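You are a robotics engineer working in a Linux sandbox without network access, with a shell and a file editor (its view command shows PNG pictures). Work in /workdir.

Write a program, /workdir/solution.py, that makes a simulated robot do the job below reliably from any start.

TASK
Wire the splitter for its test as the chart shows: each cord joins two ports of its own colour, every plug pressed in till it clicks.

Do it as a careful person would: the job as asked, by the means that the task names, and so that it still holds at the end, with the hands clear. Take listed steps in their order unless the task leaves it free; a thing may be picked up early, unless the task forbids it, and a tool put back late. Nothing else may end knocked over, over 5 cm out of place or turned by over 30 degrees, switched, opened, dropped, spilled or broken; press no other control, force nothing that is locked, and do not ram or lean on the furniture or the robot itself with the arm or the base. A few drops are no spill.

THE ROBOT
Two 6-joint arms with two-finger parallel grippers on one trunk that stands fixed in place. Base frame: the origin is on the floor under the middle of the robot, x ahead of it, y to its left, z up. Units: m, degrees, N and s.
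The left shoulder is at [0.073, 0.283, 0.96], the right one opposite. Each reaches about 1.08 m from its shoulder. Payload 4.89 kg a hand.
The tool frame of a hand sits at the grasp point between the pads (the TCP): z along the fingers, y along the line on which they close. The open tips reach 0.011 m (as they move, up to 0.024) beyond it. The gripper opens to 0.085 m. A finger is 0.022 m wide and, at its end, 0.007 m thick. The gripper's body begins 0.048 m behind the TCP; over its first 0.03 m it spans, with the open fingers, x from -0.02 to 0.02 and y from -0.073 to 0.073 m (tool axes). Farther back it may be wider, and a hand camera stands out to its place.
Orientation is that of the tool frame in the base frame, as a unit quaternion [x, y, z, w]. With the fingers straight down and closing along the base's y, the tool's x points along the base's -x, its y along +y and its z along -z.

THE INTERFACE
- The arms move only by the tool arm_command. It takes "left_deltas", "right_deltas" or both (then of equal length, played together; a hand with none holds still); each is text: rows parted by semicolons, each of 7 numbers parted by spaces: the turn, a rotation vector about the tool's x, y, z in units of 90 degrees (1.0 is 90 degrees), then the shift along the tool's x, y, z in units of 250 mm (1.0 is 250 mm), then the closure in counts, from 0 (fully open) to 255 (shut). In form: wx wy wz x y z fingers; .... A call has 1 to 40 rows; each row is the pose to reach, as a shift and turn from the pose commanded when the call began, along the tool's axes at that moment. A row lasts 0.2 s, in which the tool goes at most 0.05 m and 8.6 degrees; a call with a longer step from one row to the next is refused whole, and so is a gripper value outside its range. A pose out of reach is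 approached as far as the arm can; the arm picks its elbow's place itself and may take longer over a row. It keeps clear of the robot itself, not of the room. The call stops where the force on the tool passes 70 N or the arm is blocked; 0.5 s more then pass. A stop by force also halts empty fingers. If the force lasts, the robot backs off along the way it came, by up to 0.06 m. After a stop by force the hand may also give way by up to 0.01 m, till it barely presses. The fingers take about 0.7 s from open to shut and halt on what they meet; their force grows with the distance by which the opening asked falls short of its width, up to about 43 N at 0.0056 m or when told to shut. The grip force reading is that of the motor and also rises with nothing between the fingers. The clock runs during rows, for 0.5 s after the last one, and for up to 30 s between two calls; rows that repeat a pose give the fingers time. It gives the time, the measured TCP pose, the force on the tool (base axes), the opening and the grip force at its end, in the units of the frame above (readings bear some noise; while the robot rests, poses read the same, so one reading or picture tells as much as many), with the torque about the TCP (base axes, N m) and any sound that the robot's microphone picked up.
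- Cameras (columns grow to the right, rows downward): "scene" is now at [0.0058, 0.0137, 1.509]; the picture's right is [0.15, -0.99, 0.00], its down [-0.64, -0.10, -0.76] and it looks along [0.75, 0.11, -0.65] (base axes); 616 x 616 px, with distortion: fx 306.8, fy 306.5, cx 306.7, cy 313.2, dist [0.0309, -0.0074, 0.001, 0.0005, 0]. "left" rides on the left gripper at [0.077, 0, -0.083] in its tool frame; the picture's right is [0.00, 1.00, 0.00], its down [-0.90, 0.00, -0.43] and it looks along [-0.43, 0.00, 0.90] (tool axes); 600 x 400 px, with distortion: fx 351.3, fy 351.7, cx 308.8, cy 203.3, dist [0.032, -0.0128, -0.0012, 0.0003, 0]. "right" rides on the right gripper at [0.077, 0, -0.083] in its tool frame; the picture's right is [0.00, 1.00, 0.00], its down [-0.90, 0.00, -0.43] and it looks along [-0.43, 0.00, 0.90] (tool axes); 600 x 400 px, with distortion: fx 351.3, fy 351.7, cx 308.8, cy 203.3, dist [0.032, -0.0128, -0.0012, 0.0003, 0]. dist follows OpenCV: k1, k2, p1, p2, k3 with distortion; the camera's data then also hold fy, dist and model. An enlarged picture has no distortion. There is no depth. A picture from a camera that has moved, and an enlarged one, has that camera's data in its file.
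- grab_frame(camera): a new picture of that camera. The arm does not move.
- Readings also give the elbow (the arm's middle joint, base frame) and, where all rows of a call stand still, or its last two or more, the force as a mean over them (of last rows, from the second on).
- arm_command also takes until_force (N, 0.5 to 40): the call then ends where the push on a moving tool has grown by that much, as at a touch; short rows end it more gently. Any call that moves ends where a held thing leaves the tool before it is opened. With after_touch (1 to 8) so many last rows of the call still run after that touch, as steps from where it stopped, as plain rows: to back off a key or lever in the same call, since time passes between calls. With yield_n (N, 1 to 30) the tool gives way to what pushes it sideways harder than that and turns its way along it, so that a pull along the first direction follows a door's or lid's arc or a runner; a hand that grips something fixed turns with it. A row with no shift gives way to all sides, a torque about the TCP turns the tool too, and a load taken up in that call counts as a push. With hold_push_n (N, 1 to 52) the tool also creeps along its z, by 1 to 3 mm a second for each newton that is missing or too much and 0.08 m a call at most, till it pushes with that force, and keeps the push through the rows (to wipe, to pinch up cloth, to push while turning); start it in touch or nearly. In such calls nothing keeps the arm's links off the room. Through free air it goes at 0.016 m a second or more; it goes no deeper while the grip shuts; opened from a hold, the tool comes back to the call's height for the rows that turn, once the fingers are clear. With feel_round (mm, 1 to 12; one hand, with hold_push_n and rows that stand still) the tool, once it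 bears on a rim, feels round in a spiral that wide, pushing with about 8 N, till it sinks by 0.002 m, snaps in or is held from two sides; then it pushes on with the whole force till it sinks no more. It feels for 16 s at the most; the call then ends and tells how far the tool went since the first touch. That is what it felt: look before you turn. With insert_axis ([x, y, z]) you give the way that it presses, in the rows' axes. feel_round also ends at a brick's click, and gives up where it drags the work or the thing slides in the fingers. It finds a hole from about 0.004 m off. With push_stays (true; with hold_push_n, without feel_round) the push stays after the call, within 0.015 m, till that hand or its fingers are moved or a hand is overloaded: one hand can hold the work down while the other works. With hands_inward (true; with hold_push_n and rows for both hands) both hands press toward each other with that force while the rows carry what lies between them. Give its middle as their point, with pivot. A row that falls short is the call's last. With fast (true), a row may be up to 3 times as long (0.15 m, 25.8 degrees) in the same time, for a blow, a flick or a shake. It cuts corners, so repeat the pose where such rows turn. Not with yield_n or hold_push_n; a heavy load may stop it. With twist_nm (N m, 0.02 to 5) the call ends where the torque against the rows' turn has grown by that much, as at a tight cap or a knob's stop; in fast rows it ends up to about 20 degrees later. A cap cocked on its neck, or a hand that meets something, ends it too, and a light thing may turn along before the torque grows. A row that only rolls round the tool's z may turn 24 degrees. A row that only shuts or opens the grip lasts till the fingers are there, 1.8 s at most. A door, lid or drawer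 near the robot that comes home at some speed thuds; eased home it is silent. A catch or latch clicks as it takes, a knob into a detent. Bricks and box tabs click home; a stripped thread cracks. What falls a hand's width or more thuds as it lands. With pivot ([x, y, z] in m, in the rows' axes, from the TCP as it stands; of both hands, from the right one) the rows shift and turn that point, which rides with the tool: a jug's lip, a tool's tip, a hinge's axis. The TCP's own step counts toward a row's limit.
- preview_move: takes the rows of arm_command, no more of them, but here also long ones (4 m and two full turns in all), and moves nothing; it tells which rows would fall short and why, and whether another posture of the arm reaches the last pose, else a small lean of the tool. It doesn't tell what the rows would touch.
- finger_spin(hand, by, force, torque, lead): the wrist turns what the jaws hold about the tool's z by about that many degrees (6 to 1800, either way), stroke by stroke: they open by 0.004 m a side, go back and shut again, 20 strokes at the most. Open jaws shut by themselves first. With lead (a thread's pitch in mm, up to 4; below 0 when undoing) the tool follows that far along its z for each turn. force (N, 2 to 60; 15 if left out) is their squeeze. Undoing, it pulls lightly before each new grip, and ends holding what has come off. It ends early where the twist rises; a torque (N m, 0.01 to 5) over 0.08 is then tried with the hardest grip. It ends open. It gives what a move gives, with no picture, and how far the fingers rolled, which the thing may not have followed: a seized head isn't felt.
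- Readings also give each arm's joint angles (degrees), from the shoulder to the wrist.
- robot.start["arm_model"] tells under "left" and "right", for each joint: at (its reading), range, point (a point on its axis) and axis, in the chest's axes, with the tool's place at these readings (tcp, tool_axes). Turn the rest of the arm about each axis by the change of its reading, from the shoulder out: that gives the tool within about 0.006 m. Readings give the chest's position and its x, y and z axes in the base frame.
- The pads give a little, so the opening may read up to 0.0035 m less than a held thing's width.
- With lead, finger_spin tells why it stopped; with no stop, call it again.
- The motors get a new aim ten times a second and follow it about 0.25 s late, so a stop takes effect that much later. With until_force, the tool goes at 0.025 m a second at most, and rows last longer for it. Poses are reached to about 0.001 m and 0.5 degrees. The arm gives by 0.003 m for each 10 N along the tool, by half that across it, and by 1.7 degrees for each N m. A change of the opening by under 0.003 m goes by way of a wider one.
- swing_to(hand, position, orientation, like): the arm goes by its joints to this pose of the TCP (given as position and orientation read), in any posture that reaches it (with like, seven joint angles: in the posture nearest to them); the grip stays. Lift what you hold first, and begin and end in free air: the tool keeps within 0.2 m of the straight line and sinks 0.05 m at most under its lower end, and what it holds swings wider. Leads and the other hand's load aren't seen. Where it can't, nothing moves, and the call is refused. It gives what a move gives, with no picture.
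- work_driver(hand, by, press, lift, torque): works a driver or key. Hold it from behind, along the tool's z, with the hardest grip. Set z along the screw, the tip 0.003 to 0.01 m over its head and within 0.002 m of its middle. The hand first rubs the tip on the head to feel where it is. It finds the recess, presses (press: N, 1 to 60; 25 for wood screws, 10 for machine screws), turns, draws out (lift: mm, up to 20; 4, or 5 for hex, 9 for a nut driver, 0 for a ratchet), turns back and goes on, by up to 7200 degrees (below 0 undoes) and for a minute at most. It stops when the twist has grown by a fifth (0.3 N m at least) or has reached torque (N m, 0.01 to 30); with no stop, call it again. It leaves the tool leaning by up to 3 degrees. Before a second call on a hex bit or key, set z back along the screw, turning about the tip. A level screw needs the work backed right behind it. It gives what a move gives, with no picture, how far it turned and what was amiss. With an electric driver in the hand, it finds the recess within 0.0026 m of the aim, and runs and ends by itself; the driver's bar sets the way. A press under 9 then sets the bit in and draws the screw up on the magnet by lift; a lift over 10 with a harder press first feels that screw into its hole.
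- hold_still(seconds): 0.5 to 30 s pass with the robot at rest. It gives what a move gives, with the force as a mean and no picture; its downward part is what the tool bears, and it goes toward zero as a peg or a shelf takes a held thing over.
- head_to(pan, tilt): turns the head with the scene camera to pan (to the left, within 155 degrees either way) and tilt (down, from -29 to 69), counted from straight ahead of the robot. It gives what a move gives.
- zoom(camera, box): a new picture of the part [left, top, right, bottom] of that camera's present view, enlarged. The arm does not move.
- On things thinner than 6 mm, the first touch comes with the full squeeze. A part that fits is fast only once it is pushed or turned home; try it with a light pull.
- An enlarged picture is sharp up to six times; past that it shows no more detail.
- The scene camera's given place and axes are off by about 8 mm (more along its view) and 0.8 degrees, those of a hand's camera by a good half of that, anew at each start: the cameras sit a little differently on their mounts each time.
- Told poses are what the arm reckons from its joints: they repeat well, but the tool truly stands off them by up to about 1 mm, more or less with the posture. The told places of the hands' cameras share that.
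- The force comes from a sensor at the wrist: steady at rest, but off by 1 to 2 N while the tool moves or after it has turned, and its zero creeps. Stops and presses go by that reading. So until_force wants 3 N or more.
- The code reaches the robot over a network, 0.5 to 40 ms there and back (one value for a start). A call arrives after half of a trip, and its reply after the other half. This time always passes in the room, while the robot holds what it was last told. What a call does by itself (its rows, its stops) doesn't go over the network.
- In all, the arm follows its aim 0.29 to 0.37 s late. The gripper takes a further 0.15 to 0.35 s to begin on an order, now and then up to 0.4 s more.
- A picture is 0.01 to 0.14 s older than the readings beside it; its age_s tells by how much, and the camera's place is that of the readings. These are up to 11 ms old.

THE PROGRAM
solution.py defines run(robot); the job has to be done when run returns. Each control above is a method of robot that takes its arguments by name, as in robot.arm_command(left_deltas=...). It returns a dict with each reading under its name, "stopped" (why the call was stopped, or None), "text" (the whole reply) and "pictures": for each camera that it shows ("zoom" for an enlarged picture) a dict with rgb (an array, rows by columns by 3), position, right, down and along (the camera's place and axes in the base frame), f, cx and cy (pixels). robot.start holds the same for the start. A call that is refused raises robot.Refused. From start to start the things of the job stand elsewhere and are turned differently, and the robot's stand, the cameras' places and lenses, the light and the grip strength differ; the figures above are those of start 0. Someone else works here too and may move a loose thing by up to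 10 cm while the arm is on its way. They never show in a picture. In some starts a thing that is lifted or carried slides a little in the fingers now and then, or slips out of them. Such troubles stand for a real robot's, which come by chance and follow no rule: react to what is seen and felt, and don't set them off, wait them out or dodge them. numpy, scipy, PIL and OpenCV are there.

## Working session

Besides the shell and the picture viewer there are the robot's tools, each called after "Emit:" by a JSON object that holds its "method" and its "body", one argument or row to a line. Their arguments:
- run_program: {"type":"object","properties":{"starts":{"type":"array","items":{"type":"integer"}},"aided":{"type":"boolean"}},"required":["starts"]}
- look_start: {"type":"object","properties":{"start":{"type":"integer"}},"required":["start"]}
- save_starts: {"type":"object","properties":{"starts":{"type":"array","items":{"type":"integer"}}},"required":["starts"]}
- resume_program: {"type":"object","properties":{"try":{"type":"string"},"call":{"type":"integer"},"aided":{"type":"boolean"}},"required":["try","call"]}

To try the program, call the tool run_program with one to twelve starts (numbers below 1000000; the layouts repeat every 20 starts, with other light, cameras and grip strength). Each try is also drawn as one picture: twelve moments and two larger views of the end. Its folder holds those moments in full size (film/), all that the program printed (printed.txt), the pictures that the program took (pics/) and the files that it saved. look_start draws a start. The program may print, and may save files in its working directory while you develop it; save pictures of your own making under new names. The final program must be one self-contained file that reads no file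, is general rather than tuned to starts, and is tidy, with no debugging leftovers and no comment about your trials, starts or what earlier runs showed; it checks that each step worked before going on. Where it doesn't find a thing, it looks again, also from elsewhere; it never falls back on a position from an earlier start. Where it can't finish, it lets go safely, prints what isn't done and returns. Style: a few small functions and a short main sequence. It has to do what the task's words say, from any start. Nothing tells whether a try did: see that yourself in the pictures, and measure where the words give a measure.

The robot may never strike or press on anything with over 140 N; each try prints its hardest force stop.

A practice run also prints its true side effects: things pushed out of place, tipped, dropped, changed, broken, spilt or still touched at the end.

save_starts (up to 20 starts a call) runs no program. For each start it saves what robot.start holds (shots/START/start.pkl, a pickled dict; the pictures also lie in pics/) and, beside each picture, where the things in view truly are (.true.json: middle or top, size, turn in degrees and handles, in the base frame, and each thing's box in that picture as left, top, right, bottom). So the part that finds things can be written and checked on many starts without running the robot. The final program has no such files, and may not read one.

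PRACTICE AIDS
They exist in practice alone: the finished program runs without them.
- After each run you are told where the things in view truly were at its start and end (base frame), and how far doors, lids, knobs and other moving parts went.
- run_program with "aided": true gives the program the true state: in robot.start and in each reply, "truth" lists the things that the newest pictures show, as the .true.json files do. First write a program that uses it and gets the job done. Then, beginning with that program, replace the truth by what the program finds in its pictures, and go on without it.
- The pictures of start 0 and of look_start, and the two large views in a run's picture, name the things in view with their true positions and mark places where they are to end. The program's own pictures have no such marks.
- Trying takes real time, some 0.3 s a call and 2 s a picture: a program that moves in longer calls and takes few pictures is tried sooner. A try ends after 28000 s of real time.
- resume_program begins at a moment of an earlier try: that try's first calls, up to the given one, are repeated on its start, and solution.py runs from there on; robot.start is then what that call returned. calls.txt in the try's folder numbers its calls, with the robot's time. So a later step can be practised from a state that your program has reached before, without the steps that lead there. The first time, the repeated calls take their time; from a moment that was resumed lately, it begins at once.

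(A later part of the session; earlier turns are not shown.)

```bash
cd /workdir; sed -n 1,400p dev/job.py
```

```text
CHART = [("1310", "IN A"), ("CH 1", "OUT 1"), ("CH 2", "OUT 2"), ("CH 4", "OUT 4"), ("CH 3", "OUT 3"), ("1550", "IN B")]
OTHER_END = {a: b for ends in CHART for a, b in (ends, ends[::-1])}
AJAR, OPEN, SHUT = 200, 170, 255
SEAT_DEPTH = 0.0087
FLIP = np.diag([-1.0, -1.0, 1.0, 1.0])
Grasp = namedtuple("Grasp", "cost hand pose lean")


class Trouble(Exception):
    """A step didn't work."""


class BoxLost(Trouble):
    """A box isn't where it was."""


def pointing_down(x, y, z, yaw=180):
    return frame([x, y, z], -UP, heading(yaw))


def looking(target, distance, yaw, pitch):
    """Tool pose whose camera looks at the target, leaning by pitch from the vertical."""
    along = np.sin(np.radians(pitch)) * heading(yaw) - np.cos(np.radians(pitch)) * UP
    pose = frame([0, 0, 0], turn(heading(yaw + 90), CAMERA_TILT - pitch) @ -UP, -heading(yaw))
    return shifted(pose, target - distance * along - pose[:3, :3] @ CAMERA_AT)


def parked(hand):
    return pointing_down(0.55, 0.40 * SIDE[hand], 1.0)


def lookouts(side):
    return [pointing_down(0.67, 0.19 * side, 1.0),
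            looking(np.array([0.76, 0.08 * side, TABLE_Z]), 0.33, -30 * side, 35),
            looking(np.array([0.84, 0.2 * side, TABLE_Z]), 0.33, 0, 25),
            looking(np.array([0.72, 0.36 * side, TABLE_Z]), 0.33, 20 * side, 20)]


class Cell:
    """The robot, with what has been learnt about its cameras and the work."""

    def __init__(self, robot):
        self.robot, self.state = robot, robot.start
        self.closure = dict.fromkeys(SIDE, AJAR)
        self.mounts = dict.fromkeys(SIDE, np.eye(4))
        self.lenses = {hand: (View(robot.start["pictures"][hand]), self.pose(hand)) for hand in SIDE}
        self.grey, self.boxes, self.chart, self.overview = {}, {}, None, []
        self.held = {}  # hand: pose of the plug in its tool frame
        self.places = {}  # port: where its plug was last known to be
        self.awkward = []  # places where taking a plug has been tried
        self.seated, self.heard = set(), set()

    def pose(self, hand):
        pose = np.eye(4)
        pose[:3, :3] = Rotation.from_quat(self.state[hand + "_orientation"]).as_matrix()
        pose[:3, 3] = self.state[hand + "_position"]
        return pose

    def plug(self, hand):
        return self.pose(hand) @ self.held[hand]

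    def rows(self, hand, poses):
        steps = inv(self.pose(hand)) @ np.array(poses)
        rows = np.c_[Rotation.from_matrix(steps[:, :3, :3]).as_rotvec(degrees=True) / 90, steps[:, :3, 3] / 0.25]
        return "; ".join(" ".join(f"{v:.5f}" for v in row) + f" {self.closure[hand]}" for row in rows)

    def play(self, routes, **options):
        """Plays each hand's poses; tells why it stopped early, if it did."""
        count = max(map(len, routes.values()))
        for first in range(0, count, 40):
            deltas = {hand + "_deltas": self.rows(hand, [route[min(k, len(route) - 1)] for k in range(count)[first:first + 40]])
                      for hand, route in routes.items()}
            try:
                self.state = self.robot.arm_command(**deltas, **options)
            except self.robot.Refused as refusal:
                raise Trouble(f"a move was refused: {refusal}")
            self.heard |= {sound for sound in ("snap", "pop") if sound in str(self.state.get("heard"))}
            if self.state["stopped"]:
                return self.state["stopped"]
        return None

    def route(self, hand, goals, step):
        poses = [self.pose(hand)]
        for goal in goals:
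            leg = path(hand, poses[-1], goal, step)
            if leg is None:
                raise Trouble(f"the {hand} hand has no way to its goal")
            poses += leg
        return poses[1:]

    def move(self, hand, *goals, other=None, step=0.04):
        """Moves a hand through the goals, and the other hand to its goal at the same time."""
        targets = {hand: goals} if other is None else {hand: goals, OTHER[hand]: [other]}
        stop = self.play({name: self.route(name, goals, step) for name, goals in targets.items()})
        if stop or norm(self.pose(hand)[:3, 3] - goals[-1][:3, 3]) > 0.006:
            raise Trouble(stop or f"the {hand} hand fell short of its goal")

    def feel(self, hand, *goals, force=6, slack=0.003):
        """Moves slowly and stops at a touch, which may only come within slack of the last goal."""
        self.play({hand: self.route(hand, goals, 0.005)}, until_force=force)
        if norm(self.pose(hand)[:3, 3] - goals[-1][:3, 3]) > slack:
            raise Trouble(f"something is in the way of the {hand} hand")

    def fingers(self, hand, closure):
        self.closure[hand] = closure
        if closure != SHUT:
            self.held.pop(hand, None)
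        self.play({hand: [self.pose(hand)]})
        return self.state[hand + "_opening"]

    def picture(self, hand):
        picture = self.robot.grab_frame(camera=hand)["pictures"][hand]
        if hand not in self.grey:
            self.grey[hand] = table_grey(picture)
        return picture

    def view(self, hand, picture=None):
        picture = picture or self.picture(hand)
        return View(picture, self.mounts[hand], self.grey[hand])

    def close_up(self, hand, point, radius):
        """An enlarged view of the space within this radius of a point."""
        lens, tool = self.lenses[hand]
        point = apply(tool @ inv(self.pose(hand)), point)
        size = np.array(lens.rgb.shape[1::-1])
        half = np.clip(radius * lens.focal[0] / norm(point - lens.eye) / size[1], 1 / 12, 1 / 2) * size
        middle = np.clip(lens.pixels(point), half, size - half)
        box = [int(v) for v in np.r_[middle - half, middle + half]]
        return self.view(hand, self.robot.zoom(camera=hand, box=box)["pictures"]["zoom"])


def clearance(cell, hand, pose):
    """Least distance of an arm from the boxes, their ports and plugs, the chart and (the fingers aside) the table."""
    arm = arm_balls(hand, pose)
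    balls = np.vstack([arm, placed_balls(pose, FINGER_BALLS)])
    above = np.maximum(balls[:, 2] - BOX_TOP, 0)
    boxes = min((np.hypot(np.maximum(beside_box(box, place, balls[:, :3]), 0), above) - balls[:, 3]).min()
                for box, place in cell.boxes.items())
    posts = [[*(port_pose(cell.boxes, name)[:3, 3] + height * UP), 0.008] for name in PORTS
             for height in ((-0.006, 0.006, 0.018, 0.03, 0.042) if name in cell.seated else (-0.006,))]
    chart = cell.chart + 0.15 * (balls[:, 2] - TABLE_Z) - balls[:, 0] - balls[:, 3]
    return min(boxes, gap(balls, np.array(posts)), chart.min(), (arm[:, 2] - arm[:, 3]).min() - TABLE_Z)


def passable(cell, hand, stops, other=None, room=0.015):
    """Whether a hand can go through these poses, clear of its joints' stops, the work and the other arm."""
    other = arm_balls(OTHER[hand], parked(OTHER[hand]) if other is None else other)
    if any(joint_margin(hand, pose) < 2 for pose in stops[1:]):
        return False
    legs = [path(hand, start, goal, 0.05, 15) for start, goal in zip(stops, stops[1:])]
    return all(legs) and all(joint_margin(hand, pose) > 0 and gap(arm_balls(hand, pose), other) > 0.01
                             and clearance(cell, hand, pose) > room for pose in itertools.chain(*legs))


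def go_to_one(cell, hand, poses):
    """Moves a hand to the first of these poses that it can get to; tells whether there was one."""
    pose = next((p for p in poses if passable(cell, hand, [cell.pose(hand), p], cell.pose(OTHER[hand]))), None)
    if pose is not None:
        cell.move(hand, pose)
    return pose is not None


def find_boxes(cell):
    """Finds the three boxes from one viewpoint after another; gives the pictures."""
    pictures, found = [], dict.fromkeys(PANELS, (0, None))
    for y, distance, pitch in ((0.18, 0.33, 35), (0.24, 0.30, 45), (0.2, 0.38, 25)):
        poses = [looking(np.array([0.9, y * side, MOUTH_Z]), distance, 0, pitch) for side in SIDE.values()]
        cell.move("left", poses[0], other=poses[1])
        for hand in SIDE:
            pictures.append((hand, cell.picture(hand)))
            for box in PANELS:
                found[box] = max(found[box], spot_box(cell.view(*pictures[-1]), box), key=lambda f: f[0])
        if min(match for match, _ in found.values()) > 0.75:
            break
    if min(match for match, _ in found.values()) < 0.6:
        raise Trouble("the three boxes weren't found")
    cell.boxes = {box: pose for box, (_, pose) in found.items()}
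    return pictures


def tour(cell, hand, outer, distance):
    """Pictures of the ports on this hand's side, taken from all round."""
    cell.move(OTHER[hand], parked(OTHER[hand]))
    target, pictures = (cell.boxes["splitter"] + port_pose(cell.boxes, outer))[:3, 3] / 2, []
    target[1] = max(target[1] * SIDE[hand], 0.05) * SIDE[hand]
    for yaw, pitch in ((45, 30), (25, 50), (0, 25), (-20, 52), (-45, 30), (-75, 35)):
        pose = looking(target, distance, yaw * SIDE[hand], pitch)
        if joint_margin(hand, pose) > 3:
            cell.move(hand, pose)
            pictures.append((hand, cell.picture(hand)))
    return pictures


def calibrate(cell):
    """Measures the boxes and the cameras' mounts from the ports, seen from several sides."""
    cell.move("left", lookouts(1)[0], other=lookouts(-1)[0])
    for hand in SIDE:
        cell.picture(hand)
    for distance in (0.23, 0.21, 0.25):
        pictures = find_boxes(cell) + tour(cell, "left", "1310", distance) + tour(cell, "right", "CH 2", distance)
        for reach in (0.012, 0.004, 0.002):
            cell.mounts, cell.boxes, seen = adjust([(shot[0], cell.view(*shot)) for shot in pictures], cell.boxes, reach)
        cell.chart = np.median([pose[0, 3] for pose in cell.boxes.values()]) + 0.073
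        if min(map(seen.count, SIDE)) >= 15:
            return
        cell.move("right", parked("right"))
    raise Trouble("the ports couldn't be measured")


def track_box(cell, view, box):
    """Follows a box that has been moved; tells whether the view shows it."""
    match, pose = spot_box(view, box, cell.boxes[box][:2, 3], (0.11, 0.11))
    moved = norm(pose[:2, 3] - cell.boxes[box][:2, 3]) > 0.004 or angle_between(pose, cell.boxes[box]) > 2.5
    if moved and match > 0.65:
        cell.boxes[box] = pose
    return match > (0.65 if moved else 0.4)


def resting_places(cell):
    """Points all over the table and the boxes, at the height of the middle of a plug that lies there."""
    points = grid(level(0, 0, WIDE / 2), (0.56, 1.0), (-0.6, 0.6), 0.0015)
    outside = np.min([beside_box(box, pose, points) for box, pose in cell.boxes.items()], 0)
    return (points + np.where(outside < 0, BOX_TOP, TABLE_Z)[..., None] * UP)[np.abs(outside) > 0.003]


def sight_plugs(cell, view, colour, points):
    """(likeness, pose) of the plugs that a view shows, leaving out ports, seated plugs and places behind boxes."""
    posts = np.array([port_pose(cell.boxes, name)[:3, 3] + height * UP for name, port in PORTS.items()
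                      if abs(HUES[port.colour][0] - HUES[colour][0]) < 5
                      for height in ((-0.008, 0.005, 0.018) if name in cell.seated else (-0.008,))])
    for score, plug in spot_plugs(view, colour, points):
        ray = unit(view.eye - middle_of(plug))
        sight = middle_of(plug) + np.outer(np.arange(0.005, BOX_TOP - plug[2, 3], 0.005) / ray[2], ray)
        hidden = any((beside_box(box, pose, sight) < -0.002).any() for box, pose in cell.boxes.items())
        if not hidden and norm(np.cross(posts - view.eye, ray), axis=1).min() > 0.013:
            yield score, plug


def find_plugs(cell, colour, count):
    """The loose plugs of a colour, best match first; looks from elsewhere till there are enough."""
    points, sightings, cell.overview = resting_places(cell), [], []
    front = min(pose[0, 3] for pose in cell.boxes.values()) - 0.06
    for left, right, bar in zip(lookouts(1), lookouts(-1), (0.85, 0.8, 0.72, 0.55)):
        cell.move("left", left, other=right)
        for hand in SIDE:
            cell.overview.append(cell.view(hand))
            sightings += [(*s, len(cell.overview)) for s in sight_plugs(cell, cell.overview[-1], colour, points)]
        ranked, plugs = [], []
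        for score, plug, shot in sightings:
            confirmed = any(other != shot and norm(middle_of(p) - middle_of(plug)) < 0.006 for _, p, other in sightings)
            ranked.append((score - (0 if confirmed else 0.35 if middle_of(plug)[0] > front else 0.03), plug))
        for score, plug in sorted(ranked, key=lambda s: -s[0]):
            if score > bar and all(norm(middle_of(plug) - middle_of(p)) > 0.014 for p in plugs):
                plugs.append(plug)
        if len(plugs) >= count:
            break
    return plugs[:count]


def kinship(cell, colour, a, b):
    """How much two lying plugs look like the two ends of one cord."""
    traced = any(norm(point - apply(far, 0.05 * UP)) < 0.007 and direction @ far[:3, 2] < -0.5
                 for view in cell.overview[:4] for near, far in ((a, b), (b, a))
                 for point, direction in trace_cord([view], colour, near, 0.45)[40:])
    return 4 * traced + a[:3, 2] @ b[:3, 2] - np.log(0.01 + abs(norm(middle_of(a) - middle_of(b)) - 0.037)) - 3


def plugs_for(cell, name):
    """The loose plugs of this port's cord. Cords of one colour are told apart by where their plugs were."""
    colour = PORTS[name].colour
    ports = [other for other, port in PORTS.items() if port.colour == colour and other not in cell.seated]
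    plugs = find_plugs(cell, colour, len(ports))
    ours = [port for port in ports if port in (name, OTHER_END[name])]
    if len(plugs) < len(ports) > len(ours) and name not in cell.places:
        raise Trouble(f"not all {colour} plugs were found")
    kin = {(i, j): kinship(cell, colour, plugs[i], plugs[j]) if ports != ours else 0
           for i, j in itertools.combinations(range(len(plugs)), 2)}

    def mismatch(order):
        moved = sum(np.log(0.005 + norm(middle_of(plug) - cell.places[port])) if port in cell.places
                    else -0.1 * plug[0, 3] * (port in ours) for port, plug in zip(order, plugs))
        return moved - sum(value for (i, j), value in kin.items() if OTHER_END[order[i]] == order[j])

    found = dict(zip(min(itertools.permutations(ports, len(plugs)), key=mismatch), plugs))
    cell.places.update({port: middle_of(plug) for port, plug in found.items()})
    if not any(port in found for port in ours):
        raise Trouble(f"no loose {colour} plug was found")
    return {port: plug for port, plug in found.items() if port in ours}


def top_grasps(cell, hand, point, along, leans, pitches=(0,), lift=0.0025):
    """The grasps from above on a thing that lies at this point, closing across this direction."""
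    tip, along = np.r_[point[:2], floor_of(point)], unit(along * [1, 1, 0])
    across, grasps = np.cross(UP, along), []
    for way, lean, pitch in itertools.product((-1, 1), leans, pitches):
        pose = swung(swung(frame(tip + TIP * UP, -UP, way * along), tip, along, lean), tip, across, pitch)
        pose = shifted(pose, max(lift, 0.0005 + np.abs(pose[2, :2]) @ [0.011, 0.015]) * UP)
        margin = min(joint_margin(hand, pose), joint_margin(hand, shifted(pose, 0.12 * UP)))
        for aside in (0, 0.0025, -0.0025) if margin > 2 else ():
            moved = shifted(pose, aside * across)
            room = min(clearance(cell, hand, shifted(moved, rise * UP)) for rise in (0, 0.02))
            if room > 0.0003:
                cost = (abs(lean) + abs(pitch)) / 15 + abs(aside) * 200 - min(margin, 15) / 30 - min(room, 0.004) * 200
                grasps.append(Grasp(cost + 0.1 * way, hand, moved, lean))
                break
    return grasps


def nose_grasp(cell, hand, plug, near=None, failed=()):
    """The best grasp on a lying plug's nose, or None; it keeps off the corners, where the fingers would jam.

    near: a tool pose not to turn round from; failed: leans that have been tried.
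    """
    def cost(grasp):
        roll = np.degrees(np.arccos(min(abs(grasp.pose[:3, 1] @ plug[:3, 0]), 1)))
        return grasp.cost + max(28 - abs(roll - 50), 0) / 8 + sum(3 - abs(grasp.lean - lean) / 8 for lean in failed)

    grasps = top_grasps(cell, hand, plug[:3, 3], plug[:3, 2], (0, 8, -8, 15, -15))
    return min((g for g in grasps if near is None or near[:3, 0] @ g.pose[:3, 0] > 0), key=cost, default=None)


def rear_hold(lean, s=0.017):
    """The tool's pose in a plug's frame when it holds the body across its wide side, leaning off the cord."""
    pose = frame([0, 0, 0], turn([0, 1, 0], -lean) @ -UP, heading(180))
    return shifted(pose, s * UP - pose[:3, :3] @ [0.005, 0, TIP])


def lean_for(cell, hand, name):
    """The least lean with which this hand reaches a port, or None."""
    for lean in (30, 36, 42):
        pose = port_pose(cell.boxes, name) @ rear_hold(lean)
        if min(joint_margin(hand, shifted(pose, rise * UP)) for rise in (-0.015, 0.1)) > 2:
            return lean
    return None


def choose_grasp(cell, plugs, name):
    """(port, grasp) for the plug that can best be taken and passed to a hand that reaches this port, or None."""
    options = []
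    for (port, plug), hand in itertools.product(plugs.items(), SIDE):
        lean = lean_for(cell, OTHER[hand], name)
        if lean and all(norm(middle_of(plug) - place) > 0.01 for place in cell.awkward):
            grasp = nose_grasp(cell, hand, plug)
            if grasp:
                options.append((grasp.cost / 2 + lean / 12 + 0.4 * SIDE[hand] * plug[1, 2] - 25 * max(plug[0, 3], 0.74), port, grasp))
    return min(options, key=lambda option: option[0])[1:] if options else None


def study_plug(cell, hand, colour, plug, views):
    """Adds a close view of a lying plug and measures the plug anew, with its roll."""
    views.append(cell.close_up(hand, middle_of(plug), 0.04))
    around = grid(level(*middle_of(plug)), (-0.012, 0.012), (-0.012, 0.012), 0.001).reshape(-1, 3)
    rear = unit(plug[:3, 2] * [1, 1, 0])
    spotted = [p for _, p in spot_plugs(views[-1], colour, around) if p[:3, 2] @ rear > 0.7]
    plug, _ = best_fit(views, colour, [plug] + spotted[:1], [0.002, 0.002, 0.002, 4, 4, 3])
    rolled = [swung(plug, plug[:3, 3], plug[:3, 2], roll) for roll in range(0, 180, 30)]
    plug, share = best_fit(views, colour, rolled, [0.001, 0.001, 0.001, 3, 3, 12])
    if share < 0.4:
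        raise Trouble(f"the {colour} plug isn't where it was seen")
    return plug


def approach(cell, grasp, colour, plug):
    """Brings the fingers over a lying plug's nose, measuring it from two sides on the way; gives its pose."""
    hand, views, over = grasp.hand, [], shifted(grasp.pose, 0.15 * UP)
    cell.closure[hand] = AJAR
    cell.move(hand, over, other=parked(OTHER[hand]))
    upright = frame(grasp.pose[:3, 3] + 0.09 * UP, -UP, grasp.pose[:3, 0])
    go_to_one(cell, hand, [swung(upright, plug[:3, 3], plug[:3, 2], lean) for lean in (35, -35, 20, -20, 0)])
    plug = study_plug(cell, hand, colour, plug, views)
    grasp = nose_grasp(cell, hand, plug, grasp.pose) or grasp
    cell.move(hand, shifted(grasp.pose, 0.08 * UP))
    cell.feel(hand, shifted(grasp.pose, 0.03 * UP))
    plug = study_plug(cell, hand, colour, plug, views)
    if clutter(views, plug[:3, 3], plug[:3, 2], 0.013) > 0.025:
        raise Trouble(f"a cord lies at the {colour} plug's nose")
    return plug


def pick_up(cell, grasp, colour, plug):
    """Takes a plug by its nose and lifts it."""
    hand, failed = grasp.hand, []
    cell.awkward.append(middle_of(plug))
    plug = approach(cell, grasp, colour, plug)
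    for _ in range(3):
        grasp = nose_grasp(cell, hand, plug, grasp.pose, failed)
        if grasp is None:
            raise Trouble(f"the {colour} plug can't be grasped where it lies")
        cell.feel(hand, backed(grasp.pose, 0.017), grasp.pose, force=4)
        width = cell.fingers(hand, SHUT)
        if width < WIDE + 0.0006:
            break
        failed.append(grasp.lean)
        cell.fingers(hand, AJAR)
        cell.move(hand, backed(grasp.pose, 0.02))
    if not 0.0068 < width < WIDE + 0.0006:
        raise Trouble(f"the fingers shut to {width * 1000:.1f} mm, not squarely on the {colour} plug")
    seen = inv(cell.pose(hand)) @ plug
    held = frame(seen[:3, 3] * [1, 0, 1], seen[:3, 2] * [1, 0, 1], np.array([0.0, 1.0, 0.0]))
    cell.held[hand] = held if width < NARROW + 0.00055 else swung(held, held[:3, 3], held[:3, 2], 90)
```

```bash
cd /workdir; sed -n 400,750p dev/job.py; cat dev/dbg.py; cat dev/off.py dev/sum.py dev/mo.py
```

```text
    cell.held[hand] = held if width < NARROW + 0.00055 else swung(held, held[:3, 3], held[:3, 2], 90)
    cell.awkward.clear()
    cell.move(hand, shifted(grasp.pose, 0.03 * UP), shifted(grasp.pose, 0.12 * UP), step=0.025)


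def tail_of(cell, name):
    """Where the other end of this port's cord is."""
    return cell.places.get(OTHER_END[name], cell.places[name])


def free_spot(cell, name):
    """A place on the table, clear of cords and within the cord's length, where both hands reach a plug."""
    points = grid(level(0, 0, TABLE_Z + 0.003), (0.6, 0.85), (-0.3, 0.3), 0.002)
    tint = np.max([view.sample(view.tint(), points) for view in cell.overview[:2]], 0)
    crowd = box_mean(tint, (0.05, 0.05), 0.002) + box_mean(tint, (0.09, 0.09), 0.002)
    tether, way = (norm((points - place)[..., :2], axis=-1) for place in (tail_of(cell, name), cell.places[name]))
    boxes = np.min([beside_box(box, pose, points) for box, pose in cell.boxes.items()], 0)
    unfit = (np.maximum(np.abs(points[..., 1]) + 1.15 * points[..., 0] - 0.97, 0) + np.maximum(0.65 - points[..., 0], 0)
             + np.maximum(0.07 - boxes, 0) + np.maximum(tether - 0.27, 0) + np.maximum(0.04 - way, 0))
    return points.reshape(-1, 3)[(3 * crowd + way + 20 * unfit).argmin()]


def lay_down(cell, hand, name):
    """Lays the held plug on a clear part of the table, its cord toward the other end, and lets go."""
    held, spot, start = cell.held[hand], free_spot(cell, name), cell.pose(hand)
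    toward = unit((tail_of(cell, name) - spot + 1e-6) * [1, 1, 0])
    options = []
    for yaw in range(0, 360, 15):
        pose = pointing_down(0, 0, TABLE_Z + 0.002 + max(TIP, held[2, 3] + 0.003), yaw)
        pose = shifted(pose, (spot - (pose @ held)[:3, 3]) * [1, 1, 0])
        if joint_margin(hand, pose) > 3:
            twist = abs(solve_arm(hand, pose)[0][5] - solve_arm(hand, start)[0][5])
            options.append((twist / 120 - unit((pose @ held)[:3, 2] * [1, 1, 0]) @ toward, pose))
    for _, pose in sorted(options, key=lambda option: option[0]):
        over = shifted(pose, max(start[2, 3] - pose[2, 3], 0.06) * UP)
        if passable(cell, hand, [start, over, pose], cell.pose(OTHER[hand]), room=0.002):
            cell.move(hand, over, shifted(pose, 0.04 * UP), step=0.03)
            cell.feel(hand, pose, force=4, slack=0.02)
            cell.fingers(hand, AJAR)
            cell.places[name] = spot
            cell.move(hand, shifted(cell.pose(hand), 0.03 * UP), shifted(cell.pose(hand), 0.18 * UP), step=0.03)
            return
    raise Trouble("no way to lay the plug down")


def relocate(cell, name, plug):
    """Takes a plug that lies badly wherever it or its cord can be gripped, and lays it down in the clear."""
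    colour, views = PORTS[name].colour, []
    hand = "left" if plug[1, 3] > 0 else "right"
    cell.awkward.clear()
    cell.move(OTHER[hand], parked(OTHER[hand]))
    for side in (1, -1):
        if go_to_one(cell, hand, [looking(apply(plug, 0.06 * UP), 0.27, side * yaw, 25) for yaw in (60, 40, 20, 0)]):
            views.append(cell.view(hand))
    views = views or cell.overview
    stations = [(apply(plug, s * UP), plug[:3, 2], width, cost) for s, width, cost in
                ((0.003, 0.013, 0.5), (0.018, 0.013, 0), (0.036, 0.008, 0.3))]
    stations += [(*station, 0.005, 0.6 + k / 5) for k, station in enumerate(trace_cord(views, colour, plug, 0.13)[2::2])]
    pitches = (0,) if floor_of(plug[:3, 3]) == TABLE_Z else (0, 20, -20)
    options = [(cost + 25 * clutter(views, point, along, width) + grasp.cost / 2 + np.random.rand() / 2, grasp, point, along)
               for (point, along, width, cost), taker in itertools.product(stations, SIDE)
               for grasp in top_grasps(cell, taker, point, along, (0, 12, -12) if width > 0.006 else (0, 5, -5), pitches, 0.0005)]
    if not options:
        raise Trouble(f"neither hand can get at the {colour} plug or its cord")
    _, grasp, point, along = min(options, key=lambda option: option[0])
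    hand = grasp.hand
    cell.closure[hand] = AJAR
    cell.move(OTHER[hand], parked(OTHER[hand]))
    cell.move(hand, shifted(grasp.pose, 0.15 * UP), shifted(grasp.pose, 0.07 * UP))
    cell.feel(hand, grasp.pose, force=4, slack=0.005)
    if cell.fingers(hand, SHUT) < 0.001:
        raise Trouble(f"the fingers missed the {colour} plug and its cord")
    nose = point - min(norm(point - plug[:3, 3]), 0.06) * along
    cell.held[hand] = inv(cell.pose(hand)) @ frame(nose, along, UP)
    cell.move(hand, shifted(cell.pose(hand), 0.09 * UP), step=0.02)
    lay_down(cell, hand, name)


def showing(cell, name):
    """The pose of a plug held upright in front of this port's box."""
    pose = cell.boxes[PORTS[name].box].copy()
    pose[:3, 3] = pose[0, 3] - 0.11, np.clip(port_pose(cell.boxes, name)[1, 3], -0.22, 0.22), 0.90
    return pose


def meetings(cell, giver, hold, name, spot):
    """(cost, giver's pose, plug's pose) of the ways in which both hands can hold the plug at this spot."""
    taker = OTHER[giver]
    now, goal = solve_arm(giver, cell.pose(giver))[0], solve_arm(taker, port_pose(cell.boxes, name) @ hold)[0]
    hang = unit(3 * (tail_of(cell, name) - spot) * (OTHER_END[name] in cell.seated) - UP)
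    for rise, azimuth, roll in itertools.product((-40, -20, 0, 20, 40, 55, 70), range(0, 360, 15), range(0, 360, 20)):
        rear = np.cos(np.radians(rise)) * heading(azimuth) + np.sin(np.radians(rise)) * UP
        plug = frame(spot, rear, turn(rear, roll) @ UP)
        taking = plug @ hold
        if taking[2, 2] > 0.1 or taking[1, 2] * SIDE[taker] > 0.3 or joint_margin(taker, taking) < 6:
            continue
        for giving in (plug @ flip @ inv(cell.held[giver]) for flip in (np.eye(4), FLIP)):
            margin = min(joint_margin(giver, giving), joint_margin(taker, taking)) if giving[2, 2] < -0.1 else 0
            if margin > 6:
                apart = gap(arm_balls(giver, giving), arm_balls(taker, taking))
                travel = np.abs(solve_arm(giver, giving)[0] - now).sum() + np.abs(solve_arm(taker, taking)[0] - goal).sum()
                cord = abs(plug[2, 1]) / 2 - 2 * min(plug[:3, 0] @ hang, 0.5)
                if apart > 0.012:
                    yield travel / 300 + cord - min(margin, 20) / 20 - min(apart, 0.04) * 30, giving, plug


def standoff(taking):
    return shifted(backed(taking, 0.1), 0.03 * UP)


def plan_handover(cell, giver, hold, name):
    """The giver's and the plug's pose at which the other hand can best take the plug for this port."""
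    taker = OTHER[giver]
    y = np.clip((tail_of(cell, name)[1] + port_pose(cell.boxes, name)[1, 3]) / 2, -0.14, 0.14)
    for spot in ([0.71, y, 0.90], [0.67, y / 2, 0.94]):
        for _, giving, plug in sorted(meetings(cell, giver, hold, name, np.array(spot)), key=lambda plan: plan[0])[:40]:
            taking = plug @ hold
            if (passable(cell, giver, [cell.pose(giver), giving], room=0.03)
                    and passable(cell, taker, [parked(taker), standoff(taking), taking], giving, 0.03)
                    and passable(cell, giver, [giving, backed(giving, 0.09), parked(giver)], taking, 0.03)
                    and passable(cell, taker, [taking, showing(cell, name) @ hold], room=0.03)):
                return giving, plug
    raise Trouble("no way to pass the plug from hand to hand")


def measure_hold(cell, hand, colour):
    """Measures with both cameras how the plug sits in this hand; gives its pose."""
    views = [cell.close_up(name, middle_of(cell.plug(hand)), 0.032) for name in SIDE]
    plug, share = fit_held(views, colour, cell.plug(hand), cell.pose(hand)[:3, 1])
    if share < 0.35:
        raise Trouble(f"the {colour} plug isn't seen in the {hand} hand")
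    cell.held[hand] = inv(cell.pose(hand)) @ plug
    return plug


def finger_ends(held):
    """How far behind the held plug's nose the two corners of a fingertip are."""
    return apply(inv(held), [[0.011, 0, TIP], [-0.011, 0, TIP]])[:, 2]


def hand_over(cell, giver, name):
    """Passes the plug to the other hand, which takes it from behind."""
    taker, colour = OTHER[giver], PORTS[name].colour
    lean = lean_for(cell, taker, name)
    giving, plug = plan_handover(cell, giver, rear_hold(lean), name)
    cell.move(giver, giving)
    cell.held[giver] = inv(giving) @ plug
    cell.closure[taker] = OPEN
    cell.move(taker, standoff(plug @ rear_hold(lean)), backed(plug @ rear_hold(lean), 0.045))
    plug = measure_hold(cell, giver, colour)
    covered = finger_ends(cell.held[giver]).max()
    if covered > 0.0175:
        raise Trouble(f"the {colour} plug sits too deep in the {giver} hand")
    taking = plug @ rear_hold(lean, max(covered + 0.0055, 0.017))
    cell.move(taker, backed(taking, 0.03), step=0.015)
    cell.feel(taker, taking)
    width = cell.fingers(taker, SHUT)
    if abs(width - WIDE) > 0.0008:
        raise Trouble(f"the {taker} hand shut to {width * 1000:.1f} mm on the {colour} plug")
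    cell.held[taker] = inv(cell.pose(taker)) @ plug
    cell.fingers(giver, OPEN)
    cell.move(giver, backed(cell.pose(giver), 0.03), backed(cell.pose(giver), 0.09), parked(giver))


def inspect(cell, hand, name):
    """Shows the held plug to the other hand's camera, in front of its box; tells whether the box was seen."""
    free, plug = OTHER[hand], showing(cell, name)
    cell.move(hand, plug @ inv(cell.held[hand]))
    go_to_one(cell, free, [looking(apply(plug, 0.01 * UP), distance, yaw * SIDE[hand], pitch) for distance in (0.22, 0.28)
                           for pitch in (78, 68) for yaw in (75, 60, 45)])
    measure_hold(cell, hand, PORTS[name].colour)
    if finger_ends(cell.held[hand]).min() < SEAT_DEPTH + 0.002 or not -0.97 < cell.held[hand][2, 2] < -0.6:
        raise Trouble(f"the {PORTS[name].colour} plug has slipped in the {hand} hand")
    cell.move(free, parked(free))
    return track_box(cell, cell.view(hand), PORTS[name].box)


def over_port(cell, hand, name, height):
    return shifted(port_pose(cell.boxes, name) @ inv(cell.held[hand]), height * UP)


def aim(cell, hand, name):
    """Measures the held plug and the mouth under it in one view; tells whether the mouth was seen."""
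    port = port_pose(cell.boxes, name)
    view = cell.close_up(hand, apply(port, 0.024 * UP), 0.04)
    plug, share = best_fit([view], PORTS[name].colour, [cell.plug(hand)], [0.0007, 0.0005, 0.0015, 1, 3, 1])
    if share > 0.5:
        cell.held[hand] = inv(cell.pose(hand)) @ plug
    mouth = find_mouth(view, port)
    if mouth is not None:
        cell.boxes[PORTS[name].box] = shifted(cell.boxes[PORTS[name].box], mouth - port[:3, 3])
    return mouth is not None


def push_home(cell, hand):
    """Presses the held plug down into the mouth under it; tells whether it clicked."""
    cell.heard.discard("snap")
    cell.play({hand: [cell.pose(hand)] * 3}, hold_push_n=20, feel_round=4, insert_axis=list(-cell.pose(hand)[2, :3]))
    return "snap" in cell.heard


def leave_plug(cell, hand):
    cell.fingers(hand, AJAR)
    cell.move(hand, backed(cell.pose(hand), 0.03), backed(cell.pose(hand), 0.11), step=0.02)


def press_in(cell, hand, name):
    """Brings the held plug over its port and presses it in till it clicks."""
    for _ in range(3):
        box_seen = inspect(cell, hand, name)
        cell.move(hand, over_port(cell, hand, name, 0.09), over_port(cell, hand, name, 0.06), step=0.03)
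        cell.feel(hand, over_port(cell, hand, name, 0.022))
        if not aim(cell, hand, name) and not box_seen:
            raise BoxLost(f"the {PORTS[name].box} isn't where it was")
        cell.feel(hand, over_port(cell, hand, name, 0.004))
        if push_home(cell, hand):
            cell.seated.add(name)
            cell.places[name] = port_pose(cell.boxes, name)[:3, 3]
            leave_plug(cell, hand)
            return
        cell.move(hand, shifted(cell.pose(hand), 0.03 * UP), shifted(cell.pose(hand), 0.09 * UP), step=0.02)
    raise Trouble(f"the {PORTS[name].colour} plug didn't click into {name}")


def height_in_port(cell, hand, name):
    """How far a plug is seen to stand above its seat in this port, or None if the port shows no plug."""
    colour, fits, tints = PORTS[name].colour, [(0.4, 0.0)], []
    for side in (-SIDE[hand], SIDE[hand]):
        port = port_pose(cell.boxes, name)
        if not go_to_one(cell, hand, [looking(apply(port, 0.015 * UP), 0.25, yaw_of(port[:, 0]) + side * yaw, 55) for yaw in (25, 18)]):
            continue
        if tints:
            track_box(cell, cell.view(hand), PORTS[name].box)
        seat = shifted(port_pose(cell.boxes, name), -SEAT_DEPTH * UP)
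        view = cell.close_up(hand, apply(seat, 0.024 * UP), 0.03)
        tints.append(view.sample(view.tint(colour), apply(seat, np.outer(np.linspace(0.015, 0.04, 12), UP))).mean())
        for rise in (0, 0.004, 0.008):
            plug, share = best_fit([view], colour, [shifted(seat, rise * UP)], [0.0007, 0.0007, 0.0015, 1, 1, 1])
            height = plug[2, 3] - seat[2, 3]
            fits.append((share + 0.08 * (height < 0.002), height))
        if max(fits)[0] > 0.5 and max(fits)[1] < 0.002:
            break
    return max(fits)[1] if max(tints, default=1) > 0.5 else None


def check_seat(cell, name, hand=None):
    """Looks at a plug in its port: presses it home if it stands high, and notes it if it has come out."""
    if hand is None:
        hand = min(SIDE, key=lambda h: (lean_for(cell, h, name) or 99, -SIDE[h] * port_pose(cell.boxes, name)[1, 3]))
        cell.move(OTHER[hand], parked(OTHER[hand]))
    height = height_in_port(cell, hand, name)
    if height is None:
        cell.seated.discard(name)
    elif height > 0.002:
        plug = shifted(port_pose(cell.boxes, name), (height - SEAT_DEPTH) * UP)
        taking = plug @ rear_hold(lean_for(cell, hand, name) or 42, 0.019)
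        cell.closure[hand] = AJAR
        cell.move(hand, backed(taking, 0.11), backed(taking, 0.06))
        cell.feel(hand, taking)
        if abs(cell.fingers(hand, SHUT) - WIDE) < 0.001:
            push_home(cell, hand)
        leave_plug(cell, hand)


def connect(cell, name):
    """Seats a plug in this port, or else makes one easier to take."""
    plugs = plugs_for(cell, name)
    choice = choose_grasp(cell, plugs, name)
    port, grasp = choice or (min(plugs, key=lambda p: abs(plugs[p][1, 3])), None)
    cell.places[name], cell.places[port] = cell.places[port], cell.places.get(name, cell.places[port])
    if grasp is None:
        relocate(cell, name, plugs[port])
        return
    pick_up(cell, grasp, PORTS[name].colour, plugs[port])
    hand_over(cell, grasp.hand, name)
    press_in(cell, OTHER[grasp.hand], name)
    check_seat(cell, name, OTHER[grasp.hand])


def withdraw(cell, hand):
    """Opens a hand and takes it back and up, out of the work."""
    if cell.closure[hand] == SHUT:
        cell.fingers(hand, AJAR)
    back = backed(cell.pose(hand), 0.06 if cell.pose(hand)[2, 3] < 0.96 else 0.001)
    stops = [back, shifted(back, max(0.96 - back[2, 3], 0) * UP)]
    cell.move(hand, *(pose for pose in stops if joint_margin(hand, pose) > 0), parked(hand), step=0.03)


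def put_back(cell, hand, name):
    """Lays down the plug that a hand may still hold."""
    if hand in cell.held:
        cell.places[name] = cell.plug(hand)[:3, 3]
        if cell.fingers(hand, SHUT) > 0.001:
            cell.move(hand, shifted(cell.pose(hand), max(0.93 - cell.pose(hand)[2, 3], 0.001) * UP), step=0.02)
            lay_down(cell, hand, name)


def let_go(cell, name):
    """Lays down whatever is held and parks both hands."""
    for hand in sorted(SIDE, key=lambda h: (h in cell.held, -cell.pose(h)[0, 3])):
        for step in (lambda: put_back(cell, hand, name), lambda: put_back(cell, hand, name), lambda: withdraw(cell, hand)):
            try:
                step()
            except Trouble as trouble:
                print(f"{name}: {trouble}")


def attempt(cell, step, name):
    """Runs a step for a port; after a trouble, puts things down and finds the boxes anew."""
    try:
        step(cell, name)
    except Trouble as trouble:
        print(f"{name}: {trouble}")
        let_go(cell, name)
        if isinstance(trouble, BoxLost):
            find_boxes(cell)


def check_seats(cell):
    cell.heard.discard("pop")
    for name in sorted(cell.seated, key=lambda n: port_pose(cell.boxes, n)[1, 3]):
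        attempt(cell, check_seat, name)


def wire(cell):
    """Goes through the chart once and seats what is missing."""
    for name in itertools.chain(*CHART):
        for _ in range(7):
            if name not in cell.seated:
                attempt(cell, connect, name)
            if "pop" in cell.heard:
                check_seats(cell)
    check_seats(cell)


def run(robot):
    cell = Cell(robot)
    try:
        calibrate(cell)
        for _ in range(3):
            if len(cell.seated) < len(PORTS):
                wire(cell)
    except Trouble as trouble:
        print(trouble)
    let_go(cell, "end")
    missing = [name for name in PORTS if name not in cell.seated]
    print(f"Not done: no plug is seated in {', '.join(missing)}." if missing else "Done: all twelve plugs are seated.")


# ---- development only ----
import pickle, time, sys, traceback, builtins, copy
np.set_printoptions(precision=4, suppress=True, linewidth=250)
class D: n=0; cell=None; t0=time.time(); calls=0; f=None; tag=''
def log(*a):
    if D.f is None: D.f=open('log.txt','w')
    D.f.write(f"[{D.calls} {D.cell.state['t'] if D.cell else 0:.0f}s] "+' '.join(str(x) for x in a)+'\n'); D.f.flush()
def mm(v): return '('+','.join(f'{x*1e3:.1f}' for x in v)+')'
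def pz(T): return mm(T[:3,3])+' z'+str(T[:3,2].round(2))
class Spy:
    def __init__(s,r): s.r=r; s.start=r.start; s.Refused=r.Refused
    def __getattr__(s,k):
        f=getattr(s.r,k)
        def g(**kw):
            D.calls+=1; r=f(**kw)
            if k=='arm_command':
                if r['stopped'] or r.get('heard'): log('   cmd',[x for x in kw if 'deltas' in x],(r['stopped'] or '')[:130],'HEARD' if r.get('heard') else '',r.get('heard') or '',[l[-45:] for l in r['text'].split('\n') if 'first touch' in l] or '')
            return r
        return g
_ci=Cell.__init__
def ci(self,robot): _ci(self,robot); D.cell=self
Cell.__init__=ci
_view=Cell.view
def view_(self,hand,picture=None):
    v=_view(self,hand,picture); return v
def store(hand,p,kind):
    name=f'{D.n:03d}_{D.tag}_{sys._getframe(3).f_code.co_name if kind=="z" else "f"}_{hand[0]}'.replace(' ',''); D.n+=1
    cv2.imwrite(name+'.jpg',p['rgb'][...,::-1],[cv2.IMWRITE_JPEG_QUALITY,97,cv2.IMWRITE_JPEG_SAMPLING_FACTOR,cv2.IMWRITE_JPEG_SAMPLING_FACTOR_444])
    c=D.cell; pickle.dump(({k:v for k,v in p.items() if k!='rgb'},{k:v for k,v in c.state.items() if k!='pictures'},dict(hand=hand,mounts=c.mounts,grey=c.grey,boxes=c.boxes,seated=set(c.seated))),open(name+'.pkl','wb'))
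    p['name']=name; return name
_pic=Cell.picture
def pic(self,hand):
    p=_pic(self,hand); store(hand,p,'f'); return p
Cell.picture=pic
def view_(self,hand,picture=None):
    picture=picture or self.picture(hand)
    if 'name' not in picture: store(hand,picture,'z')
    v=_view(self,hand,picture); v.name=picture['name']; v.raw=picture['rgb']; return v
Cell.view=view_
def overlay(view,plug,text=''):
    im=getattr(view,'im',None)
    if im is None: im=view.im=np.clip(view.raw[...,::-1]*1.3,0,255).astype(np.uint8).copy()
    for part in PLUG_PARTS:
        cv2.polylines(im,[cv2.convexHull((view.pixels(apply(plug,part))*16).astype(np.int32))],True,(255,255,255),1,cv2.LINE_AA,4)
    cv2.putText(im,text,tuple(int(v) for v in np.clip(view.pixels(plug[:3,3]),20,380)),0,.5,(255,0,255),1)
    cv2.imwrite('o'+view.name+'.jpg',im)
def wrap(name,show):
    f=globals()[name]
    def g(*a,**k):
        r=f(*a,**k)
        try: show(r,*a,**k)
        except Exception: log('dbg error',traceback.format_exc())
        return r
    globals()[name]=g
def s_fit(r,views,colour,guesses,*a):
    who=sys._getframe(2).f_code.co_name
    if who=='study_plug' and len(guesses)<3: return
    d=inv(guesses[0])@r[0]
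    log('  fit',views[-1].name,f'{r[1]:.2f}',mm(d[:3,3]),Rotation.from_matrix(d[:3,:3]).as_rotvec(degrees=True).round(0),pz(r[0]),f'roll{np.degrees(np.arcsin(r[0][2,0])):.0f}' if who=='study_plug' else '')
    for v in views:
        if who!='height_in_port': v.im=None
        overlay(v,r[0],f'{r[1]:.2f}')
wrap('best_fit',s_fit)
def s_spot(r,view,colour,*a):
    if '_f_' in view.name:
        for s,p in r: overlay(view,p,f'{s:.2f}')
wrap('spot_plugs',s_spot)
wrap('find_plugs',lambda r,c,*a:log(' plugs',len(c.overview),[mm(middle_of(p))+f'{yaw_of(p[:3,2]):.0f}' for p in r]))
wrap('plugs_for',lambda r,*a:log(' ours',{k:mm(middle_of(p)) for k,p in r.items()}))
wrap('kinship',lambda r,c,col,a,b:r>1 and log('  kin',f'{r:.1f}',mm(middle_of(a)[:2]),mm(middle_of(b)[:2])))
wrap('adjust',lambda r,*a:log(' adjust',len(r[2]),{b:mm(T[:3,3])+f'{np.degrees(np.arctan2(T[1,0],T[0,0])):.1f}' for b,T in r[1].items()}))
wrap('choose_grasp',lambda r,*a:log(' grasp',*((r[1].hand,r[1].lean,f'{r[1].cost:.2f}',pz(r[1].pose)) if r else [None])))
wrap('pick_up',lambda r,c,g,*a:log(' picked',c.state[g.hand+'_opening'],pz(c.held[g.hand])))
wrap('plan_handover',lambda r,*a:log(' plan giver',pz(r[0]),'plug',pz(r[1]),'x',r[1][:3,0].round(2)))
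wrap('measure_hold',lambda r,c,h,*a:log(' hold',h,c.state[h+'_opening'],'tool in plug',pz(inv(c.held[h])),mm(finger_ends(c.held[h]))))
wrap('height_in_port',lambda r,c,h,n:log(' height',r if r is None else round(r*1e3,1),n))
wrap('lay_down',lambda r,c,h,n:log(' laid',mm(c.places[n])))
wrap('clutter',lambda r,*a:sys._getframe(2).f_code.co_name=='approach' and log('  clutter',f'{r:.3f}'))
def s_box(r,view,box,*a):
    if a:
        d=inv(D.cell.boxes[box])@r[1]; mv=norm(d[:2,3])>.004 or abs(yaw_of(d[:3,0]))>2.5
        log(' *box' if mv or r[0]<.55 else '  box',box,f'{r[0]:.2f}',mm(d[:2,3]),f'{yaw_of(d[:3,0]):.1f}')
wrap('spot_box',s_box)
def s_mouth(r,view,port,*a):
    if '_f_' not in view.name: log('  mouth' if r is not None else ' *nomouth',*([view.name,mm(r-port[:3,3])] if r is not None else []))
wrap('find_mouth',s_mouth)
_fing=Cell.fingers
def fing(self,hand,closure):
    w=_fing(self,hand,closure)
    if closure==SHUT:
        who=sys._getframe(1).f_code.co_name
        log(f' *w{w*1e3:.1f}' if who=='relocate' or who=='pick_up' and w>.0106 else f'  shut {w*1e3:.1f}')
    return w
Cell.fingers=fing
_rel=relocate
def relocate(cell,*a): log(' *reloc'); return _rel(cell,*a)
CAP=2400
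_connect=connect
def connect(cell,name,*a,**k):
    if time.time()-D.t0>CAP: raise RuntimeError('time cap')
    D.tag=name; log('=====',name,f'real {time.time()-D.t0:.0f}')
    pickle.dump({k:v for k,v in cell.__dict__.items() if k not in('robot','state','lenses','overview')},open(f'state_{D.calls}.pkl','wb'))
    return _connect(cell,name,*a,**k)
def print(*a):
    log('!!',*a)
    if 'one:' in str(a[0]): builtins.print(*a)
_run=run
def run(robot):
    import os
    if RESUME:
        st=pickle.load(open(RESUME,'rb')); D.calls=int(RESUME.split('_')[-1][:-4])
        first=pickle.load(open(RESUME.rsplit('/',1)[0]+'/first.pkl','rb'))
        spy=Spy(robot); now=spy.start; spy.start=first
        def ci2(self,robot): ci(self,robot); self.__dict__.update(st); self.state=now
        Cell.__init__=ci2; globals()['calibrate']=lambda cell:None
    else:
        spy=Spy(robot); first=robot.start
    pickle.dump(first,open('first.pkl','wb'))
    if ONLY:
        CHART[:]=[CHART[k] for k in ONLY]; w=wire
        def wire1(cell):
            w(cell); raise Trouble('only some rows')
        globals()['wire']=wire1
    try: _run(spy)
    except Exception:
        log(traceback.format_exc()); builtins.print(traceback.format_exc()[-400:])
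    D.tag='end'; v=View(first['pictures']['scene'])
    p=robot.zoom(camera='scene',box=[int(x) for x in np.r_[v.pixels([0.8,D.cell.boxes['splitter'][1,3]*0.7,0.78])-[115,77],v.pixels([0.8,D.cell.boxes['splitter'][1,3]*0.7,0.78])+[115,77]]])['pictures']['zoom']
    cv2.imwrite('end.jpg',p['rgb'][...,::-1]); log(f'real {time.time()-D.t0:.0f}')
for m in 'kin see job'.split(): exec(open(f'/workdir/dev/{m}.py').read())
import pickle,glob,sys,time
np.set_printoptions(precision=4,suppress=True,linewidth=220)
def L(run,n):
    f=sorted(glob.glob(f'/workdir/runs/{run}*/{n:03d}_*.pkl'))[0]
    p,st,c=pickle.load(open(f,'rb')); p['rgb']=cv2.imread(f[:-3]+'jpg')[...,::-1]
    v=View(p,c['mounts'][c['hand']],c['grey'][c['hand']]); v.raw=p['rgb']; v.st=st; v.c=c; v.hand=c['hand']; v.p=p
    return v
def pose_of(st,hand):
    T=np.eye(4); T[:3,:3]=Rotation.from_quat(st[hand+'_orientation']).as_matrix(); T[:3,3]=st[hand+'_position']; return T
def mm(v): return '('+','.join(f'{x*1e3:.1f}' for x in v)+')'
def rel(a,b):
    d=inv(a)@b; return mm(d[:3,3])+str(Rotation.from_matrix(d[:3,:3]).as_rotvec(degrees=True).round(1))
def draw(view,plugs,k=2,size=300,tint=None):
    im=np.clip(view.raw[...,::-1]*1.4,0,255).astype(np.uint8) if tint is None else cv2.cvtColor((tint*200).astype(np.uint8),cv2.COLOR_GRAY2BGR)
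    im=cv2.resize(im,None,fx=k,fy=k,interpolation=cv2.INTER_CUBIC)
    for plug,col in zip(plugs,[(255,255,255),(255,0,255),(0,255,0)]):
        for part in PLUG_PARTS:
            cv2.polylines(im,[cv2.convexHull((((view.pixels(apply(plug,part))+.5)*k-.5)*16).astype(np.int32))],True,col,1,cv2.LINE_AA,4)
    c=(view.pixels(middle_of(plugs[0]))*k).astype(int); im=cv2.copyMakeBorder(im,400,400,400,400,0)
    return im[c[1]+400-size:c[1]+400+size,c[0]+400-size//2:c[0]+400+size//2]
def sheet(ims,cols):
    while len(ims)%cols: ims.append(ims[0]*0)
    cv2.imwrite('/tmp/m.png',np.vstack([np.hstack(ims[i:i+cols]) for i in range(0,len(ims),cols)]))
import sys,glob,re
for d in sorted(glob.glob(f'/workdir/runs/{sys.argv[1]}*')):
    out=[]; last=None
    for l in open(d+'/log.txt'):
        m=re.match(r'\[(\d+) (\d+)s\] (.*)',l)
        if not m: out.append(l.strip()[:150]); continue
        c,t,x=m.groups()
        if x.startswith('====='):
            n=x[6:].split(' real')[0]; out.append(('| '+n if n!=last else '/')+f'@{c}'); last=n
        elif x.startswith('!!'): out.append('{'+re.sub(r'^.{3,5}: ','',x[3:])[:60]+'}')
        elif 'HEARD' in x:
            h=x.split('HEARD')[1].split('[')[0].strip(); out.append('+' if h=='snap' else f'<{h}>')
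        elif x.startswith(' laid'): out.append('laid')
        elif x.startswith(' *'): out.append(x[2:])
        elif x.startswith(' height'):
            h=x.split()[1]
            if h=='None' or abs(float(h))>2.5: out.append('h'+h)
        elif x.startswith('real'): out.append(f'[{t}s sim, {x}]')
    print(d.split('/')[-1],' '.join(out))
# montage by run:number list, e.g. mo.py 4 450 012_start2:25,26 012_start1:93
import sys,cv2,numpy as np,glob,os
cols=int(sys.argv[1]); W=int(sys.argv[2]); H=W*2//3; ims=[]
for a in sys.argv[3:]:
    d,ns=a.split(':'); d='/workdir/runs/'+(d if 'start' in d else d.replace('_','_start'))
    for n in ns.split(','):
        if n.isdigit(): fs=glob.glob(f'{d}/o{int(n):03d}_*.jpg') or glob.glob(f'{d}/{int(n):03d}_*.jpg')
        elif n[0]=='r' and n[1:].isdigit(): fs=glob.glob(f'{d}/{int(n[1:]):03d}_*.jpg')
        else: fs=sorted(glob.glob(f'{d}/{n}.jpg'))
        for f in fs:
            im=cv2.resize(cv2.imread(f),(W,H),interpolation=cv2.INTER_AREA if W<600 else cv2.INTER_CUBIC)
            cv2.putText(im,d.split('start')[-1]+':'+os.path.basename(f)[:-4],(3,14),0,.5,(255,255,0),1); ims.append(im)
while len(ims)%cols: ims.append(np.zeros((H,W,3),np.uint8))
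cv2.imwrite('/tmp/m.png',np.vstack([np.hstack(ims[i:i+cols]) for i in range(0,len(ims),cols)]))
```

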